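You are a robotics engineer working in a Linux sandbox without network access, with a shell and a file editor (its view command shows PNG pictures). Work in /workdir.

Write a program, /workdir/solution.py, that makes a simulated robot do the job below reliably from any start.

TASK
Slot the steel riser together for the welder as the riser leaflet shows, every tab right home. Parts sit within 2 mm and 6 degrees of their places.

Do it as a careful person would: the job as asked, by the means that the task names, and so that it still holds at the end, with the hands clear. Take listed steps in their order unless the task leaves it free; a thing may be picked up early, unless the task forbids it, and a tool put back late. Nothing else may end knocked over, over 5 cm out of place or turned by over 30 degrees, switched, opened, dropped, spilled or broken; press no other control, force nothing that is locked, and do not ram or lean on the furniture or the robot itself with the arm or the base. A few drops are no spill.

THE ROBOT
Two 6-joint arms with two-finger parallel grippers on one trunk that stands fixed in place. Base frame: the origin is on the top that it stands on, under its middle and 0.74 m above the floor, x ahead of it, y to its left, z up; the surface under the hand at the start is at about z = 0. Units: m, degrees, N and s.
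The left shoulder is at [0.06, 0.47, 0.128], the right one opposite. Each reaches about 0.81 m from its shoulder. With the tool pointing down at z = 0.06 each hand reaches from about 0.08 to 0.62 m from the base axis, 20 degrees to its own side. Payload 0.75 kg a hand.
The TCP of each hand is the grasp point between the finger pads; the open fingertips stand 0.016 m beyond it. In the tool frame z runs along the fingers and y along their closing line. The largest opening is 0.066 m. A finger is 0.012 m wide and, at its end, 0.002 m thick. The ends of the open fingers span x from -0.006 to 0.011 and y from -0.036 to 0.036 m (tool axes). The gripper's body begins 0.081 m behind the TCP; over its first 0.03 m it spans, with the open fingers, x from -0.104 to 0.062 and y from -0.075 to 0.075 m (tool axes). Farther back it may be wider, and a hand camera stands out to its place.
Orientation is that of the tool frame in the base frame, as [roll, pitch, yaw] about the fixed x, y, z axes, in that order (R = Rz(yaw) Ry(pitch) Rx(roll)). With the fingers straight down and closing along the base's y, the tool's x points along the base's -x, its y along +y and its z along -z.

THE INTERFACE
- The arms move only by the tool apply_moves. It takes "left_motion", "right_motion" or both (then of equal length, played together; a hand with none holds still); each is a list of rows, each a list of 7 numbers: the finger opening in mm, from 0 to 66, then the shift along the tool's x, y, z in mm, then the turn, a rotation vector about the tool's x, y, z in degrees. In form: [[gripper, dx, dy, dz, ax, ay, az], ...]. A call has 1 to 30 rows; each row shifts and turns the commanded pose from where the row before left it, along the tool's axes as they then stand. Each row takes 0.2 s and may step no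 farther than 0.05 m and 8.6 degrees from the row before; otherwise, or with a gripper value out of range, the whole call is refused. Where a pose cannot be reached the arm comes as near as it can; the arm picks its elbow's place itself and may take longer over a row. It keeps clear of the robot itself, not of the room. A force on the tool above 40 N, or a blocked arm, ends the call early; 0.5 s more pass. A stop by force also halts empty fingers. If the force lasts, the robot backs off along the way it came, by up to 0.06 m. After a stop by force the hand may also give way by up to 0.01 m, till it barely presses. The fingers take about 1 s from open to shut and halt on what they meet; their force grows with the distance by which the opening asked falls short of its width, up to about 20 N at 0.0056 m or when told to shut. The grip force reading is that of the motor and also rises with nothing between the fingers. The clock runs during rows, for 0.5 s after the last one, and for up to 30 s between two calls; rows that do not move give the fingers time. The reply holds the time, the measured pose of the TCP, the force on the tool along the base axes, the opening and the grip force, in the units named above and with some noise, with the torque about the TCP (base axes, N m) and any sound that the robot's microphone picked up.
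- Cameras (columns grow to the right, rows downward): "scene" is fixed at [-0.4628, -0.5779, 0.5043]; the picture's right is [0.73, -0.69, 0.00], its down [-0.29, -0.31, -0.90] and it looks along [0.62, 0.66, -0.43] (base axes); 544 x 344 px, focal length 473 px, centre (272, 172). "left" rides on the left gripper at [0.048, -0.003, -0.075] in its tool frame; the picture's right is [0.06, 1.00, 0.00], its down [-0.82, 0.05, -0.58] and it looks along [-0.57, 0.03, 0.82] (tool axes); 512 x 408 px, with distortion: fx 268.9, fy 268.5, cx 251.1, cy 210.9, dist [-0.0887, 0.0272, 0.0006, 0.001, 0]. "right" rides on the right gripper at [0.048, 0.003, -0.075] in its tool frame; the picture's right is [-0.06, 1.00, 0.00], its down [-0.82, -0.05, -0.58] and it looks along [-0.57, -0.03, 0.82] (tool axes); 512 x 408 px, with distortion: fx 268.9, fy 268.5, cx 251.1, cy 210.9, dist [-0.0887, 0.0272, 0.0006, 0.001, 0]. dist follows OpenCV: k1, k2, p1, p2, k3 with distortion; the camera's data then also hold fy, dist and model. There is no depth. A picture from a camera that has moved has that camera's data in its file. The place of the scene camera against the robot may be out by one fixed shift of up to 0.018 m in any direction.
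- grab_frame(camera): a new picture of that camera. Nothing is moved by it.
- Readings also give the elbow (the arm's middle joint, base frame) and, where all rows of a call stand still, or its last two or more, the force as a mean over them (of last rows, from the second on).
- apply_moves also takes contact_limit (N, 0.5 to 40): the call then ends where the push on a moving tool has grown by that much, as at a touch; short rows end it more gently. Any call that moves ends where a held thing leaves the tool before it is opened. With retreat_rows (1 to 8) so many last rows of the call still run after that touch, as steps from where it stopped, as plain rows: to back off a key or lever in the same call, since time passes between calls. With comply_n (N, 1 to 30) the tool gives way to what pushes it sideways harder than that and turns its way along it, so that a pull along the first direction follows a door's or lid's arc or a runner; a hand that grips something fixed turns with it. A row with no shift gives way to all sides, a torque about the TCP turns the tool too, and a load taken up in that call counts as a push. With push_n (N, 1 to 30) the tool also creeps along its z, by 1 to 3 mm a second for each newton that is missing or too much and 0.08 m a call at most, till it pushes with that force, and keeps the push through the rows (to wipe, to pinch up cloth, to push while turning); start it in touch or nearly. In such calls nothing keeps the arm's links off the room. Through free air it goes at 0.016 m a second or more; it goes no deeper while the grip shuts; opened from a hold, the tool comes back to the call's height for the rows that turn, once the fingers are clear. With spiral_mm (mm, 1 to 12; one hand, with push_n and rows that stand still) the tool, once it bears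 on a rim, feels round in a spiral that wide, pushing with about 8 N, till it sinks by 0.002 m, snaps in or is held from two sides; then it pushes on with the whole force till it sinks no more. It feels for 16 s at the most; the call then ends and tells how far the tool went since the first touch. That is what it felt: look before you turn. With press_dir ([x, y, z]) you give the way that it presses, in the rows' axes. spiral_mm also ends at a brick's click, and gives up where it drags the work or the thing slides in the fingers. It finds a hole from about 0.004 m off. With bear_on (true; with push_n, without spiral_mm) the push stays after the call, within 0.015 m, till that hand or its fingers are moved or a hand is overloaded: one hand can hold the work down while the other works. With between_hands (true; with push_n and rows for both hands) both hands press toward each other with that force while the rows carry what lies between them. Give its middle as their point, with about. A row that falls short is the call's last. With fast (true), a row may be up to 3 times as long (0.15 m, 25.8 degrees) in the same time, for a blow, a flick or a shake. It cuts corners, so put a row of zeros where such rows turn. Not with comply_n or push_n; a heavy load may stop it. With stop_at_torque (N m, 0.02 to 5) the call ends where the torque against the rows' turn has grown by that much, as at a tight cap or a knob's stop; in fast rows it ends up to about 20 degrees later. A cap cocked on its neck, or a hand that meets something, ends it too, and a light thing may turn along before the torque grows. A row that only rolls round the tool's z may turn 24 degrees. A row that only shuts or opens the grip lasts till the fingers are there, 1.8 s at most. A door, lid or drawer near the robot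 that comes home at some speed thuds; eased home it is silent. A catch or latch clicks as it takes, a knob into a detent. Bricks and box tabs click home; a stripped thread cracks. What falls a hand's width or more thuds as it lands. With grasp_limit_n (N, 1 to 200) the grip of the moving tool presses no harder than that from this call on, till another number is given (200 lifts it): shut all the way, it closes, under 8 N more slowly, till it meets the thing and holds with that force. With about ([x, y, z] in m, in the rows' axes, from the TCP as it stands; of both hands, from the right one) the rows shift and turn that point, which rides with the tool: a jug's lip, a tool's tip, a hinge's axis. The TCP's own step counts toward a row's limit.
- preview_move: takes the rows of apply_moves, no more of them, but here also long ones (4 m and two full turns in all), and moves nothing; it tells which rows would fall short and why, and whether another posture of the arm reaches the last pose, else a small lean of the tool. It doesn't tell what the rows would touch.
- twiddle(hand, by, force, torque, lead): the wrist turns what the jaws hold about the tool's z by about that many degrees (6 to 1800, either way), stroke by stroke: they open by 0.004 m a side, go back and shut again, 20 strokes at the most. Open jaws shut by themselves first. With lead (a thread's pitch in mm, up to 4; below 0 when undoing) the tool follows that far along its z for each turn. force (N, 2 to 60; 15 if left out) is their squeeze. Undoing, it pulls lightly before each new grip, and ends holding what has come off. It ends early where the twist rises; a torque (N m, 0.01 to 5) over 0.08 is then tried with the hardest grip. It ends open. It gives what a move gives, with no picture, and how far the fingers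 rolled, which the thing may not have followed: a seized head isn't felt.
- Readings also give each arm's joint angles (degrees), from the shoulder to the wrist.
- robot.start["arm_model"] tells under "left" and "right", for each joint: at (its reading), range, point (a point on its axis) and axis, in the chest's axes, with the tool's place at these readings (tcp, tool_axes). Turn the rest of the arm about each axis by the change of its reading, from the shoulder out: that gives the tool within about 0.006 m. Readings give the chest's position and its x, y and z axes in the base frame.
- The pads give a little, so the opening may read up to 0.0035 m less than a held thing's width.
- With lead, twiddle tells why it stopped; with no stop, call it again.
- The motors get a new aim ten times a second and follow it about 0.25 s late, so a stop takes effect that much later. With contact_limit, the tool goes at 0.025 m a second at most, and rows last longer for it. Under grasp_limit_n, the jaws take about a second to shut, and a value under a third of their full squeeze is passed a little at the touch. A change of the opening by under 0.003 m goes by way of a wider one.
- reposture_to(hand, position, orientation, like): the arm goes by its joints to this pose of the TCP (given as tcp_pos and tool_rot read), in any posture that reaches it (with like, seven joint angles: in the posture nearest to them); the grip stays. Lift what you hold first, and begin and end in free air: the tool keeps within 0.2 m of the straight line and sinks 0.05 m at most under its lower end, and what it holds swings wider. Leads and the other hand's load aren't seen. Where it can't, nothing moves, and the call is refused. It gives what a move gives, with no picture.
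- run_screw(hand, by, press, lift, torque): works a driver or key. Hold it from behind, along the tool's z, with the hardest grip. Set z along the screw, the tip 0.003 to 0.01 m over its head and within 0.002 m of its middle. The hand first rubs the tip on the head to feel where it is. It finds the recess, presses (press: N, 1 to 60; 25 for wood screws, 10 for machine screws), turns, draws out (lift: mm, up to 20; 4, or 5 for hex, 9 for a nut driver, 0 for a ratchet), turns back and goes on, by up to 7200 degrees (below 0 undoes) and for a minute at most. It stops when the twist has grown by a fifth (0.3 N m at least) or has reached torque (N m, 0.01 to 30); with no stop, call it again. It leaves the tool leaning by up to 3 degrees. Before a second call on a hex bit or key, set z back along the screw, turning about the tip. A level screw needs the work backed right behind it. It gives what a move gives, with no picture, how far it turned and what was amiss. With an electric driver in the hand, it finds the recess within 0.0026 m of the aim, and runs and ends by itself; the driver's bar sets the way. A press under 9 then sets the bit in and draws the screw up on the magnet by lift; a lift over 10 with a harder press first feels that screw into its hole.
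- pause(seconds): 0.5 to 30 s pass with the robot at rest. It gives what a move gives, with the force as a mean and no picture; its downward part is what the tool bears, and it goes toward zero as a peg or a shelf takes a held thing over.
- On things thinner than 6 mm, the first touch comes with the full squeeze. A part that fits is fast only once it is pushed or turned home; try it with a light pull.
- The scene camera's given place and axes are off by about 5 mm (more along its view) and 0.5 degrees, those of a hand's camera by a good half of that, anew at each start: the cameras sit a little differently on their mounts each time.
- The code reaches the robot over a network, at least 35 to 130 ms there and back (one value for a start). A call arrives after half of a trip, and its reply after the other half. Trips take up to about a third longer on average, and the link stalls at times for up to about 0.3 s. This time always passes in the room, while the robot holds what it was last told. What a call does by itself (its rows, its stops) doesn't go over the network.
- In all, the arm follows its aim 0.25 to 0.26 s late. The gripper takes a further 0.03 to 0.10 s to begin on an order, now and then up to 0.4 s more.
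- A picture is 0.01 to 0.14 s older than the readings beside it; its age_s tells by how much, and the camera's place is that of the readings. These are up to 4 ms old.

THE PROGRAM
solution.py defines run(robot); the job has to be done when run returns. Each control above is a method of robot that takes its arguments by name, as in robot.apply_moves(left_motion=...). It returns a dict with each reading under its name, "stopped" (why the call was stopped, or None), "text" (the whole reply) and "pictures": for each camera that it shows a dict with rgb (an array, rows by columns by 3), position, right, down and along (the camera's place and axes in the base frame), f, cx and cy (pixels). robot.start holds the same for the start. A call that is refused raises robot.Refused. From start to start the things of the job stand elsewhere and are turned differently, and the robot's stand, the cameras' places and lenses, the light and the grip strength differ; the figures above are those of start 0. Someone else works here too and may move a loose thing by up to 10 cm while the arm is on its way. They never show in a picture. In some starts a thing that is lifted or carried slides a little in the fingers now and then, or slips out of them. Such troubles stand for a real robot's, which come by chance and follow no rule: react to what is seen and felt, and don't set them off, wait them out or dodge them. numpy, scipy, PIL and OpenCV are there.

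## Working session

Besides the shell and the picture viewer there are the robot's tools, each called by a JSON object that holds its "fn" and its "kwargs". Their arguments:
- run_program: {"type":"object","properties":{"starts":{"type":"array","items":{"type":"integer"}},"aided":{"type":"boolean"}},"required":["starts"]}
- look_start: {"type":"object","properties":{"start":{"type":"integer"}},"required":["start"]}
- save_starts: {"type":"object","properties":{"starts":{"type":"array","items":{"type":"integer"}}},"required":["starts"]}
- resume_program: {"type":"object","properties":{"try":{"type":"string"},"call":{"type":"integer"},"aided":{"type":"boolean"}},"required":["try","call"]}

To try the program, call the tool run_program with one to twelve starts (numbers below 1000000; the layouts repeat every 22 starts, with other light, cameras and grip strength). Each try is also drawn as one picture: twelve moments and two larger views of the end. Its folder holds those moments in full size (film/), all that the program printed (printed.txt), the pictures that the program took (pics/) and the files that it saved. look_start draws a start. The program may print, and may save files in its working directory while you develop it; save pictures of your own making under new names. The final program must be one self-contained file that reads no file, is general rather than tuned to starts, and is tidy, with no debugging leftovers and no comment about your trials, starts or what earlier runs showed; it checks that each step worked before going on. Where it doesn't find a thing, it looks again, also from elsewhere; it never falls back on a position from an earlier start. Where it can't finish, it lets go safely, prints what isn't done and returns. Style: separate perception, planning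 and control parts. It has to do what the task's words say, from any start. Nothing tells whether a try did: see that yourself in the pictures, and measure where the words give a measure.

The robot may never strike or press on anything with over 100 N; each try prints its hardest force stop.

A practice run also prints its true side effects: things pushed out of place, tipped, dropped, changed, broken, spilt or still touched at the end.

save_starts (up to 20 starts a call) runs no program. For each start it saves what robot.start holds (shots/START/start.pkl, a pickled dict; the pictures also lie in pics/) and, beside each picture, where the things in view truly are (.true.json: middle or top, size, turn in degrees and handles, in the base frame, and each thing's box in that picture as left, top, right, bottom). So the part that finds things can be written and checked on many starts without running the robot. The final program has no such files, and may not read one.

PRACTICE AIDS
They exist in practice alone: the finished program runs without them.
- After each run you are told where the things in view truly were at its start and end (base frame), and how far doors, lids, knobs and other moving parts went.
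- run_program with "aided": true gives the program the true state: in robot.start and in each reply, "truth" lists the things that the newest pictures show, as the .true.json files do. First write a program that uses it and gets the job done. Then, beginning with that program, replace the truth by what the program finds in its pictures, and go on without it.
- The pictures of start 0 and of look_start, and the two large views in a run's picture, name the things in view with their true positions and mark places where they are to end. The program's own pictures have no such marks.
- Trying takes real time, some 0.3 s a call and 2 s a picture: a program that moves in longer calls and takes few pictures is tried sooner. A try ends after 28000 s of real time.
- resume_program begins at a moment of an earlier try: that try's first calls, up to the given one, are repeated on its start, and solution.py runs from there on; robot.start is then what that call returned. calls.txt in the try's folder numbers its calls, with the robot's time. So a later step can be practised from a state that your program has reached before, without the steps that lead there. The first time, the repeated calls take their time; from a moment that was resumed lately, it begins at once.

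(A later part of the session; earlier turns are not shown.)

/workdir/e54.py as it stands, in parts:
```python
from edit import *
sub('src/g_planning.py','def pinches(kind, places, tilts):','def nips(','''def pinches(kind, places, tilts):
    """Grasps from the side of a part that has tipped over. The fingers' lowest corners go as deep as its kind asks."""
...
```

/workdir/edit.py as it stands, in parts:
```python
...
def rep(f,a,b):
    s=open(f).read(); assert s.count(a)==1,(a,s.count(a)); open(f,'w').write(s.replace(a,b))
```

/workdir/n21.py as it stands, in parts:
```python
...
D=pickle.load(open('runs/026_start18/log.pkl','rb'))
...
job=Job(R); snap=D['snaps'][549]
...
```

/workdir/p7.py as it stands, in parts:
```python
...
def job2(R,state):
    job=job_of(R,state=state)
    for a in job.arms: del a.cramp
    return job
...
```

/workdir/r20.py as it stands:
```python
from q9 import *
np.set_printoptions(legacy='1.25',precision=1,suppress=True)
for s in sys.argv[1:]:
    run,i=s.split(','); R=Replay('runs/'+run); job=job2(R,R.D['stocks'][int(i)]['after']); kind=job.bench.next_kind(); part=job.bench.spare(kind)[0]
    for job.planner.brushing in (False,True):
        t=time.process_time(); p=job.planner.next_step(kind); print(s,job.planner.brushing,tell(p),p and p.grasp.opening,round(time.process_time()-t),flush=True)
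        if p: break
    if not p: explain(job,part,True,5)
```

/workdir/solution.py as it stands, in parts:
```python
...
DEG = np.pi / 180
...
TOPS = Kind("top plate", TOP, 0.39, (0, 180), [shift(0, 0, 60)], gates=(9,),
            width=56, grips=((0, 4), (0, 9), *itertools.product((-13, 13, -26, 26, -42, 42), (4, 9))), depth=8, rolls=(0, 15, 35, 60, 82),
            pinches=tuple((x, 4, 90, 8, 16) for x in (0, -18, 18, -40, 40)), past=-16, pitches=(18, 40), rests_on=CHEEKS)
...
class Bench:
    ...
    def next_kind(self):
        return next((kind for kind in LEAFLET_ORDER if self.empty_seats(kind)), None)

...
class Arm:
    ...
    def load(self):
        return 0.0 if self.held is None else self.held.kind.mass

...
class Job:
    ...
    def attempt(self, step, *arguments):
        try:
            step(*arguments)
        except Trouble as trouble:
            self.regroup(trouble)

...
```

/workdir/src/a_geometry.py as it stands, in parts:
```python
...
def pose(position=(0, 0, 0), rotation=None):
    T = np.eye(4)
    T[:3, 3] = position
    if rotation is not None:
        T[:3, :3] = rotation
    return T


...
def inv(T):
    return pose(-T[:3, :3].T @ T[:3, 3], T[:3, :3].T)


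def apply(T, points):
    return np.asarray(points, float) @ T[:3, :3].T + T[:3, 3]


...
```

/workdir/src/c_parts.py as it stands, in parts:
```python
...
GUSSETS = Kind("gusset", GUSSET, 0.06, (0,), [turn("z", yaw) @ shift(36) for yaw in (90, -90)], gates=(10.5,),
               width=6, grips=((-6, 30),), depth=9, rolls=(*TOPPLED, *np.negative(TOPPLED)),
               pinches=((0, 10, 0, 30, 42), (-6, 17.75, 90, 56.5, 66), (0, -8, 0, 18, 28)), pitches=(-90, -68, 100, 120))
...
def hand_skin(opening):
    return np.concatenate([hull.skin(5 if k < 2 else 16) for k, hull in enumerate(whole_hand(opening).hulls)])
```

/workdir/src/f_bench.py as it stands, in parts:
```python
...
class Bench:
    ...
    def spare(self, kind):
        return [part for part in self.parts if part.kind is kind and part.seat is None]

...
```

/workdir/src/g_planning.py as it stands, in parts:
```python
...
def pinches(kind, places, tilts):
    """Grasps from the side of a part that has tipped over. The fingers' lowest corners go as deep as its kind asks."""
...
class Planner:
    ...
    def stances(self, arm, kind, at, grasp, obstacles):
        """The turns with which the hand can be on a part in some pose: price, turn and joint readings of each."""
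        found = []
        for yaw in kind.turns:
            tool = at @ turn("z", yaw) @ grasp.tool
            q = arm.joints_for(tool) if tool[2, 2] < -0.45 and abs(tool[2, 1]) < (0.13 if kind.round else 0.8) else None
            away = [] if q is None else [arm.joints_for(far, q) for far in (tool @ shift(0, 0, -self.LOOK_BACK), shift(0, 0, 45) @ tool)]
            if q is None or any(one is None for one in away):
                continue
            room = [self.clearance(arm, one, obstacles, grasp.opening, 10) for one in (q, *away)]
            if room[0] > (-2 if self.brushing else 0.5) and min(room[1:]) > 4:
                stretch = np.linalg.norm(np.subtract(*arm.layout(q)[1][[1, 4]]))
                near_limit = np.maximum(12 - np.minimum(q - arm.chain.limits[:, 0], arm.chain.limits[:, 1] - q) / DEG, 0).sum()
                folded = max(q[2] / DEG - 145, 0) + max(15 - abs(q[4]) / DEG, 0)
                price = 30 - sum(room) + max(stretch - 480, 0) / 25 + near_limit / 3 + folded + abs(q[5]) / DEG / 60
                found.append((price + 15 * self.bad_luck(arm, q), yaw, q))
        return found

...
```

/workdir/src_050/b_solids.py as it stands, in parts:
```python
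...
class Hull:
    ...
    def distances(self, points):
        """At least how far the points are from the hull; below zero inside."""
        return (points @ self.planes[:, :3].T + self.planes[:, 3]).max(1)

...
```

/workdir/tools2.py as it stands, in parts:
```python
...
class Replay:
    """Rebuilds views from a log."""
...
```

```bash
cd /workdir && cat > r21.py <<'E'
from q9 import *
np.set_printoptions(legacy='1.25',precision=1,suppress=True)
R=Replay('runs/054_start181'); job=job2(R,R.D['stocks'][3]['after']); part=job.bench.spare(GUSSETS)[0]; pl=job.planner; arm=job.arms[1]
rack=job.bench.racks['bush rack']
for g in pinches(GUSSETS,GUSSETS.pinches,(90,)):
    tool=part.pose@g.tool
    if tool[2,2]>-0.45: continue
    pts=apply(tool,hand_skin(round(g.opening)))
    d=[h.distances(apply(inv(rack.pose),pts)) for h in rack.shape.hulls]; k=np.argmin([x.min() for x in d])
    print(g.width,g.opening,g.price,k,round(d[k].min(),1),pts[d[k].argmin()],'lowest',pts[:,2].min().round(1))
E
python3 r21.py; for s in 140 143 145 146 149 150; do grep STOCK runs/044_start$s/ex.txt | tail -1 | cut -c1-150; done; python3 r20.py 044_start140,-1 044_start143,-1 044_start145,-1 044_start146,-1 044_start149,-1 044_start150,-1 2>&1 | cut -c1-200
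```

```text
30 42 12 5 -1.8 [ 138.7 -107.    13.4] lowest -1.2
30 34.5 22 5 0.0 [ 147.3 -105.3   14.1] lowest -0.3
30 42 19.5 5 -1.1 [ 142.3 -106.4   11.4] lowest 0.2
30 34.5 29.5 5 0.4 [ 147.2 -105.    15.5] lowest 1.2
30 42 12 5 -1.7 [ 139.4 -107.    12.1] lowest -1.2
30 34.5 22 5 0.0 [ 147.2 -105.3   14.1] lowest -0.2
30 42 19.5 5 -1.3 [ 139.4 -106.6   13.6] lowest 0.3
30 34.5 29.5 5 0.4 [ 147.2 -105.    15.5] lowest 1.2
56.5 66 16 0 1.3 [175.7 -91.4   6.2] lowest 2.1
56.5 61.0 26 0 1.1 [173.3 -90.9   6.1] lowest 2.3
56.5 66 23.5 0 2.7 [175.7 -91.    7.7] lowest 3.6
56.5 61.0 33.5 0 2.6 [173.3 -90.5   7.5] lowest 3.7
56.5 66 16 0 1.4 [175.6 -91.9   6.3] lowest 2.2
56.5 61.0 26 0 1.2 [173.2 -91.3   6.2] lowest 2.4
56.5 66 23.5 0 2.8 [108.7 -87.8   6.6] lowest 3.7
56.5 61.0 33.5 0 2.3 [111.2 -88.4   6.7] lowest 3.9
18 28 20 0 3.9 [ 159.6 -101.7    8.7] lowest 1.5
18 22.5 30 0 3.2 [160.3 -98.9   8. ] lowest 2.2
18 28 27.5 0 5.3 [ 159.6 -101.3   10.2] lowest 3.0
18 22.5 37.5 0 4.6 [160.3 -98.5   9.5] lowest 3.7
18 28 20 0 3.9 [ 160.1 -101.8    8.8] lowest 1.5
18 22.5 30 0 3.2 [160.8 -99.    8. ] lowest 2.2
18 28 27.5 5 4.9 [ 155.3 -104.4   19.5] lowest 3.0
18 22.5 37.5 0 4.6 [160.8 -98.6   9.5] lowest 3.7
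STOCK 7 [885s #715] 10 views None found [] missing ['tall boss'] cpu 13
STOCK 2 [752s #717] 8 views [146.2  33.3 118. ] found [(' plate', [195.0, -12.0, 12.0], 13, False)] missing [] cpu 14
STOCK 4 [859s #754] 8 views [146.1  28.3 119.2] found [(' pilot', [292.0, -2.0, 8.0], 91, False), (' plate', [226.0, -31.0, -0.0], 2, False)] missing 
STOCK 3 [770s #670] 8 views [147.5  27.  121.1] found [(' plate', [186.0, -26.0, 14.0], 13, False)] missing [] cpu 13
STOCK 3 [776s #702] 8 views [148.5  30.2 121.6] found [(' plate', [197.0, -13.0, 13.0], 12, False)] missing [] cpu 14
STOCK 3 [799s #699] 8 views [147.9  32.7 118.4] found [(' plate', [208.0, -12.0, 10.0], 10, False)] missing [] cpu 13
044_start140,-1 False right top plate -> sole plate [ 0.  0. 60.] lean 0 width 56 tool lean 20 price 30 66.0 2
044_start143,-1 False left top plate -> sole plate [ 0.  0. 60.] lean 0 width 56 tool lean 13 price 31 66.0 2
044_start145,-1 False left top plate -> bush rack [-16.  66.  17.] lean 0 width 56 tool lean 20 price 49 60.5 10
044_start146,-1 False right top plate -> sole plate [ 0.  0. 60.] lean 0 width 56 tool lean 13 price 26 60.5 3
044_start149,-1 False left top plate -> sole plate [ 0.  0. 60.] lean 0 width 56 tool lean 12 price 22 66.0 1
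044_start150,-1 False left top plate -> sole plate [ 0.  0. 60.] lean 0 width 56 tool lean 10 price 23 66.0 1
```

```bash
cd /workdir && cat > e55.py <<'E'
from edit import *
rep('src/g_planning.py','''                price = 30 - sum(room) + max(stretch - 480, 0) / 25 + near_limit / 3 + folded + abs(q[5]) / DEG / 60
''','''                tight = 30 - sum(room) + 10 * max(0.5 - room[0], 0)
                price = tight + max(stretch - 480, 0) / 25 + near_limit / 3 + folded + abs(q[5]) / DEG / 60
''')
E
python3 e55.py; python3 r20.py 054_start181,3; python3 - <<'E'
import pickle
for r in ('054_start181','054_start182'):
    D=pickle.load(open(f'/workdir/runs/{r}/log.pkl','rb')); print(r,sorted(D['snaps'])[-12:])
E
cat > t4.py <<'E'
RESUME=('054_start182',715)
def trial(job):
    for _ in range(4):
        if job.bench.next_kind() is TOPS: job.attempt(job.advance)
E
cat src/*.py exlib4.py t4.py > solution.py
```

```text
054_start181,3 False None None 9
054_start181,3 True right gusset -> table [  -3. -203.    3.] lean 90 width 30 tool lean 34 price 89 34.5 43
054_start181 [102, 119, 159, 178, 181, 186, 203, 219, 224, 233, 253, 287]
054_start182 [721, 722, 744, 745, 768, 769, 792, 793, 815, 816, 837, 855]
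```

{"fn": "resume_program", "kwargs": {"try": "054_start182", "call": 715, "aided": true}}

```text
start 182: the program ran to its end; ended at 927 s after 36 calls; force stops 0; side effects: none; picture: runs/055_start182/film.png
truly, at the start (base frame, m): cheek plate middle [0.125, 0.291, 0.045], turned -7.0 degrees; cross web middle [0.113, 0.2, 0.04], turned -7.0 degrees; tabbed gusset middle [0.102, -0.147, 0.034], turned 3.0 degrees; short bush middle [-0.035, -0.249, 0.011], turned 129.0 degrees; cheek plate middle [0.119, 0.246, 0.045], turned -7.0 degrees; cross web middle [0.108, 0.154, 0.04], turned -7.0 degrees; tabbed gusset middle [0.104, -0.193, 0.034], turned 3.0 degrees; short bush middle [0.343, -0.348, 0.011], turned -54.0 degrees; slotted top plate middle [0.168, -0.19, 0.021], turned -87.0 degrees; tall boss middle [0.223, -0.342, 0.014], turned -49.0 degrees; brass pilot middle [0.237, -0.106, 0.02], turned 142.0 degrees; riser leaflet middle [0.372, -0.001, 0.133], turned -91.0 degrees; slotted sole plate middle [0.13, 0.0, 0.006], turned -90.0 degrees; bush rack middle [0.103, -0.209, 0.009], turned -87.0 degrees; plate rack middle [0.116, 0.223, 0.008], turned -97.0 degrees; black rest button middle [0.274, -0.488, 0.023], turned -90.0 degrees
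truly, at the end (base frame, m): cheek plate middle [0.113, 0.0, 0.041], turned -90.0 degrees; cross web middle [0.13, 0.03, 0.036], turned 0.0 degrees; tabbed gusset middle [0.094, 0.0, 0.03], turned 180.0 degrees; short bush middle [0.13, 0.074, 0.013], turned -133.0 degrees; cheek plate middle [0.147, 0.0, 0.041], turned -90.0 degrees; cross web middle [0.13, -0.03, 0.036], turned 0.0 degrees; tabbed gusset middle [0.166, 0.0, 0.03], turned 0.0 degrees; short bush middle [0.13, -0.074, 0.013], turned -1.0 degrees; slotted top plate middle [0.131, -0.001, 0.076], turned -90.0 degrees; tall boss middle [0.223, -0.342, 0.014], turned -49.0 degrees; brass pilot middle [0.237, -0.106, 0.02], turned 142.0 degrees; slotted sole plate middle [0.13, 0.0, 0.006], turned -90.0 degrees; riser leaflet middle [0.372, -0.001, 0.133], turned -91.0 degrees; bush rack middle [0.102, -0.208, 0.009], turned -88.0 degrees; plate rack middle [0.116, 0.227, 0.008], turned -97.0 degrees; black rest button middle [0.274, -0.488, 0.023], turned -90.0 degrees
```

```bash
cd /workdir && cat > t4.py <<'E'
RESUME=('054_start181',287)
def trial(job):
    for _ in range(9):
        if job.bench.next_kind() is GUSSETS: job.attempt(job.advance)
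E
cat src/*.py exlib4.py t4.py > solution.py
```

```text
(no output)
```

{"fn": "resume_program", "kwargs": {"try": "054_start181", "call": 287, "aided": true}}

```text
start 181: the program ran to its end; ended at 1076 s after 592 calls; force stops 0; side effects: none; picture: runs/056_start181/film.png
truly, at the start (base frame, m): cheek plate middle [0.165, 0.355, 0.045], turned 11.0 degrees; cross web middle [0.182, 0.265, 0.04], turned 11.0 degrees; tabbed gusset middle [0.132, -0.113, 0.034], turned 0.0 degrees; short bush middle [-0.001, -0.174, 0.011], turned -91.0 degrees; cheek plate middle [0.173, 0.31, 0.045], turned 11.0 degrees; cross web middle [0.19, 0.219, 0.04], turned 11.0 degrees; tabbed gusset middle [0.132, -0.159, 0.034], turned 0.0 degrees; slotted top plate middle [0.196, -0.159, 0.021], turned -90.0 degrees; brass pilot middle [0.192, -0.253, 0.025], turned -156.0 degrees; riser leaflet middle [0.394, 0.075, 0.133], turned -94.0 degrees; bush rack middle [0.13, -0.175, 0.009], turned -90.0 degrees; slotted sole plate middle [0.13, 0.05, 0.006], turned -90.0 degrees; plate rack middle [0.178, 0.287, 0.008], turned -79.0 degrees; blue heel post middle [0.328, -0.438, 0.027], turned -90.0 degrees; black rest button middle [0.274, -0.438, 0.023], turned -90.0 degrees; red guide post middle [0.436, -0.438, 0.043], turned -90.0 degrees
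truly, at the end (base frame, m): cheek plate middle [0.165, 0.355, 0.045], turned 11.0 degrees; cross web middle [0.182, 0.265, 0.04], turned 11.0 degrees; tabbed gusset middle [0.166, 0.05, 0.03], turned 0.0 degrees; short bush middle [0.13, -0.024, 0.013], turned -105.0 degrees; cheek plate middle [0.173, 0.31, 0.045], turned 11.0 degrees; cross web middle [0.19, 0.219, 0.04], turned 11.0 degrees; tabbed gusset middle [0.094, 0.05, 0.03], turned -180.0 degrees; short bush middle [0.13, 0.124, 0.013], turned -85.0 degrees; slotted top plate middle [0.197, -0.16, 0.021], turned -91.0 degrees; brass pilot middle [0.192, -0.253, 0.025], turned -156.0 degrees; slotted sole plate middle [0.13, 0.05, 0.006], turned -90.0 degrees; bush rack middle [0.13, -0.175, 0.009], turned -90.0 degrees; plate rack middle [0.178, 0.287, 0.008], turned -79.0 degrees; riser leaflet middle [0.394, 0.075, 0.133], turned -94.0 degrees
```

```bash
cd /workdir && cut -c1-200 runs/056_start181/ex.txt
```

```text
RESUMED 054_start181 287 [array([ 0.2, -0.2,  0.2]), array([0.2, 0.2, 0.5])]
STOCK 0 [472s #304] 7 views [143.5 -83.8   6.5] found [('gusset', [161.0, -88.0, 7.0], 93, False)] missing [] cpu 71
STOCK 1 [542s #321] 7 views [143.5 -83.6   6.6] found [('gusset', [161.0, -87.0, 7.0], 93, False)] missing [] cpu 76
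PICK [798s #680] gusset right [160.9 -87.4   7.3] seat table [ 253.6 -348.6    3. ] lean 13 width 30 price 86
  look 0 [804s #682] 0.70 0.70 h2 cam 1.1 moved (0.2 -0.5 -0.3 | 0.5 0.4 -0.0) cpu 0.2
    creep -0.5,-1.7,0.4/0.7 -0.3,-0.2,1.5/0.4 -0.2,0.3,3.2/0.2 -0.1,0.7,2.0/0.2
  look 1 [808s #687] 0.77 0.77 h2 cam 0.3 moved (-0.1 0.1 0.5 | -0.2 -0.3 0.1) cpu 0.2
    creep 0.1,-0.2,0.9/0.4 0.2,0.3,0.8/0.5 0.2,0.4,0.8/0.4 0.2,0.5,1.0/0.4
  take [812s #692] width 29.0 (-0.1 0.0 1.1 | -0.0 0.2 0.0)
    creep -0.0,-0.7,0.8/0.2 0.1,-0.6,-1.2/0.2 0.3,-0.4,-1.2/0.2
SETDOWN [816s #696] [ 253.6 -348.6    3. ] 90.0
STOP [816s #697] apply_moves stopped in row 2 (right hand): the held thing left the tool; the commanded pose is now the measured one ["right joints allow a turn about the tool's z of: [260.0, -80.0]",
TROUBLE [817s #697] the right arm was stopped: stopped in row 2 (right hand): the held thing left the tool; the commanded pose is now the measured one
    creep -0.0,0.2,-2.8/0.1 0.1,-0.6,-1.7/0.2 0.5,-0.2,-1.7/0.2
STOCK 2 [861s #719] 7 views [144.5 -81.9  50.3] found [('gusset', [168.0, -89.0, 8.0], 93, False)] missing [] cpu 72
PICK [923s #740] gusset right [167.9 -89.2   7.6] seat table [  -2.5 -203.1    3. ] lean 35 width 30 price 84
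  look 2 [931s #742] 0.78 0.78 h2 cam 0.9 moved (0.4 -0.5 -0.5 | -0.5 0.1 0.9) cpu 0.1
    creep -1.3,-1.0,1.3/0.7 1.3,-0.5,0.8/0.3 1.9,-1.0,1.3/0.6 1.1,-0.0,0.3/0.4
  look 3 [934s #747] 0.76 0.76 h2 cam 0.2 moved (-0.0 0.1 0.1 | 0.0 0.0 0.6) cpu 0.2
    creep 0.2,0.6,1.5/0.4 0.5,-0.5,0.8/0.3 0.8,0.5,0.8/0.3 0.1,0.2,0.7/0.3 1.3,-0.1,0.9/0.3 0.7,-0.2,0.4/0.3
  take [941s #754] width 28.9 (-0.5 0.0 0.7 | 0.0 0.2 -0.0)
    creep -1.6,1.3,-0.5/0.3 -0.7,2.7,0.4/0.9 -1.0,-1.0,-1.6/0.3
SETDOWN [944s #758] [  -2.5 -203.1    3. ] 90.0
    creep 1.6,0.2,0.9/0.3 1.1,-0.6,1.3/0.5 0.4,0.3,1.7/0.6
    sink False 0.2,0.8,8.3f0 0.1,-0.0,5.1f0 1.2,-0.1,1.6f0 0.6,1.1,0.6f0
    sink True 0.7,0.9,5.9f0 0.8,0.4,4.5f3 0.2,1.2,4.6f9 0.1,1.3,4.6f14
    creep 0.2,1.2,1.1/0.7 -0.3,0.2,-0.2/0.3 -0.5,-0.1,-0.8/0.3
PICK [963s #776] gusset right [  -2.5 -203.1    3. ] seat bush rack [-62.   2.  16.] lean 40 width 30 price 37
  look 4 [970s #778] 0.79 0.79 h2 cam 1.1 moved (0.9 -0.4 2.8 | 0.1 0.5 0.1) cpu 0.2
    creep -0.1,0.5,1.1/0.2 -1.9,0.3,2.0/0.6 -1.1,0.0,1.4/0.2 -0.7,0.4,1.2/0.2
  look 5 [973s #783] 0.72 0.72 h2 cam 0.1 moved (0.1 0.1 0.0 | 0.5 0.3 0.3) cpu 0.1
    creep -0.3,-0.3,1.2/0.5 -1.0,1.0,0.9/0.5 -0.1,0.1,0.8/0.5 -0.9,0.2,1.0/0.5 -0.6,0.0,-0.3/0.5
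  take [979s #789] width 28.9 (0.8 -0.0 0.1 | 0.0 -0.5 0.0)
    creep 0.1,0.4,-1.1/0.4 0.8,-0.4,-1.1/0.4 1.1,-1.9,-1.7/0.5
PLACE [982s #793]
  look 6 [993s #797] 0.84 0.79 h3 cam 1.0 1.1 slip (-0.4 -0.0 -0.3 | -0.1 0.8 0.2) seat (-0.6 -3.4 33.5 | -1.3 0.4 -0.4) cpu 0.7
    creep 1.8,-0.3,1.2/0.7
  look 7 [995s #800] 0.84 0.78 h2 cam 0.2 0.2 slip (0.0 0.0 -0.0 | 0.2 -0.4 0.1) seat (1.9 -0.1 25.5 | 0.2 -0.4 -0.8) cpu 0.7
    sink False -1.5,-1.4,7.3f-2 1.2,1.2,5.7f-1 -1.5,1.2,4.3f-4 -0.3,-0.1,1.0f-0 -0.2,-0.5,0.1f1
  look 8 [1000s #807] 0.85 0.75 h3 cam 0.3 0.2 slip (0.1 -0.0 -0.2 | 0.0 0.5 0.0) seat (-0.0 -0.8 13.9 | -0.2 -0.0 0.6) cpu 1.0
    sink True 0.9,-0.4,12.2f-2 0.7,0.2,10.9f2 0.5,-0.1,8.5f-1 0.4,0.5,6.4f-1 0.2,-0.0,4.4f-0 -0.8,0.2,1.7f-1 -1.0,-0.2,0.9f-1 -0.7,0.3,0.8f3
  look 9 [1008s #817] 0.84 0.79 h2 cam 0.2 0.3 slip (-0.1 0.1 0.0 | 0.2 -0.1 0.2) seat (-0.7 0.4 0.1 | 0.6 0.2 -0.1) cpu 0.6
    creep 0.6,1.7,1.2/0.5 0.3,0.7,-1.0/0.4 -1.0,1.7,0.8/0.6
  look 10 [1015s #825] 0.85 0.88 h2 cam 0.7 0.4 seat (-0.5 0.4 0.1 | 0.0 0.2 -0.3) cpu 0.6
HOME [1015s #825] gusset [0.7 0.1 0.4]
PICK [1015s #825] gusset right [ 132.6 -113.    16. ] seat sole plate [ 0. 36.  0.] lean 0 width 6 price 7
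  look 11 [1024s #828] 0.82 0.82 h2 cam 0.3 moved (-0.5 0.2 0.0 | 0.2 -0.0 0.5) cpu 0.2
    creep -0.6,0.4,1.4/0.7 -1.1,0.5,2.9/0.5 -0.2,-0.2,-0.4/0.3
  look 12 [1026s #832] 0.80 0.84 h2 cam 0.1 moved (0.1 -0.1 0.1 | -0.2 -0.0 -0.2) cpu 0.2
    creep 0.2,0.1,1.2/0.4 0.2,-0.2,0.4/0.4 0.1,-0.1,1.0/0.4 0.3,0.2,1.3/0.3 0.8,-1.0,0.5/0.1 0.5,0.2,1.1/0.2 0.3,0.2,1.0/0.3
  take [1034s #840] width 4.9 (-0.3 0.0 1.0 | 0.0 -0.0 0.0)
    creep -0.1,-0.1,-2.0/0.2 -0.0,-0.1,-2.1/0.1 -0.1,0.1,-1.6/0.1
PLACE [1037s #844]
  look 13 [1053s #849] 0.87 0.81 h2 cam 0.3 0.4 slip (0.4 0.0 -1.3 | -0.0 -0.3 0.0) seat (2.3 0.9 31.0 | 0.6 0.5 -0.1) cpu 0.8
    creep -2.0,0.2,0.1/0.4
  look 14 [1055s #852] 0.87 0.78 h2 cam 0.2 0.3 slip (-0.1 -0.0 0.0 | 0.0 0.1 0.1) seat (2.2 -0.2 24.6 | 0.1 -0.2 0.3) cpu 0.8
    sink False -1.4,-0.4,8.6f1 -0.7,0.2,5.4f1 0.1,-0.3,2.6f1 0.2,0.1,0.5f1
  look 15 [1059s #858] 0.86 0.80 h2 cam 0.1 0.1 slip (-0.0 0.0 -0.1 | 0.0 -0.1 0.0) seat (-0.4 -0.1 14.7 | 0.2 -0.2 0.3) cpu 0.7
    sink True 0.4,0.3,14.3f-0 0.6,0.4,12.1f0 0.0,-0.3,9.2f0 0.3,-0.1,7.5f0 0.1,-0.3,5.3f0 -0.0,-0.2,2.6f-1 -0.0,0.2,2.5f3 0.0,0.4,2.5f9 0.3,0.6,2.4f11 0.3,0.7,2.4f13 0.2,0.8,2.3f13
  look 16 [1069s #871] 0.86 0.88 h2 cam 0.3 0.2 slip (0.0 0.0 -0.2 | 0.5 -0.0 -0.1) seat (-0.0 -0.5 0.6 | -0.1 -0.1 0.4) cpu 0.9
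    creep 0.2,0.3,-2.8/0.2 -0.1,-1.2,-4.8/0.6 -0.1,0.5,0.8/0.2
  look 17 [1075s #879] 0.86 0.90 h2 cam 0.5 0.2 seat (-0.1 -0.4 0.8 | -0.2 0.5 0.4) cpu 0.7
HOME [1075s #879] gusset [0.4 0.8 0.6]
END [1075s #879] real 870
```

```bash
cd /workdir && cat src/*.py > solution.py && python3 -m py_compile solution.py && python3 undefined.py; wc -l solution.py; grep -n "open(\|pickle\|truth\|imwrite\|np.save" solution.py; grep -n "print(" solution.py
```

```text
unused local pitch __init__
unused local b __init__
unused local z __init__
unused local centres rounded
unused local across rod
unused local along discount
unused local shown discount
unused local strength edge_maps
unused local bearing edge_maps
unused local disc edge_maps
unused local site find_round_parts
unused local fits find_round_parts
unused local heights lifts
unused local taken empty_slots
unused local at_hub way
unused local spot shunt
unused local q unfold
unused local side inspect
unused globals {'run', 'ACROSS'}
unused methods set()
2430 solution.py
2051:        """Take a fitted view from the hand's camera as the truth about the hand, and about what it holds."""
2412:        print(f"Not fitted: {', '.join(undone)}." if undone else "All parts of the riser are home.")
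2424:            print(f"Giving up: {impasse}.")
```

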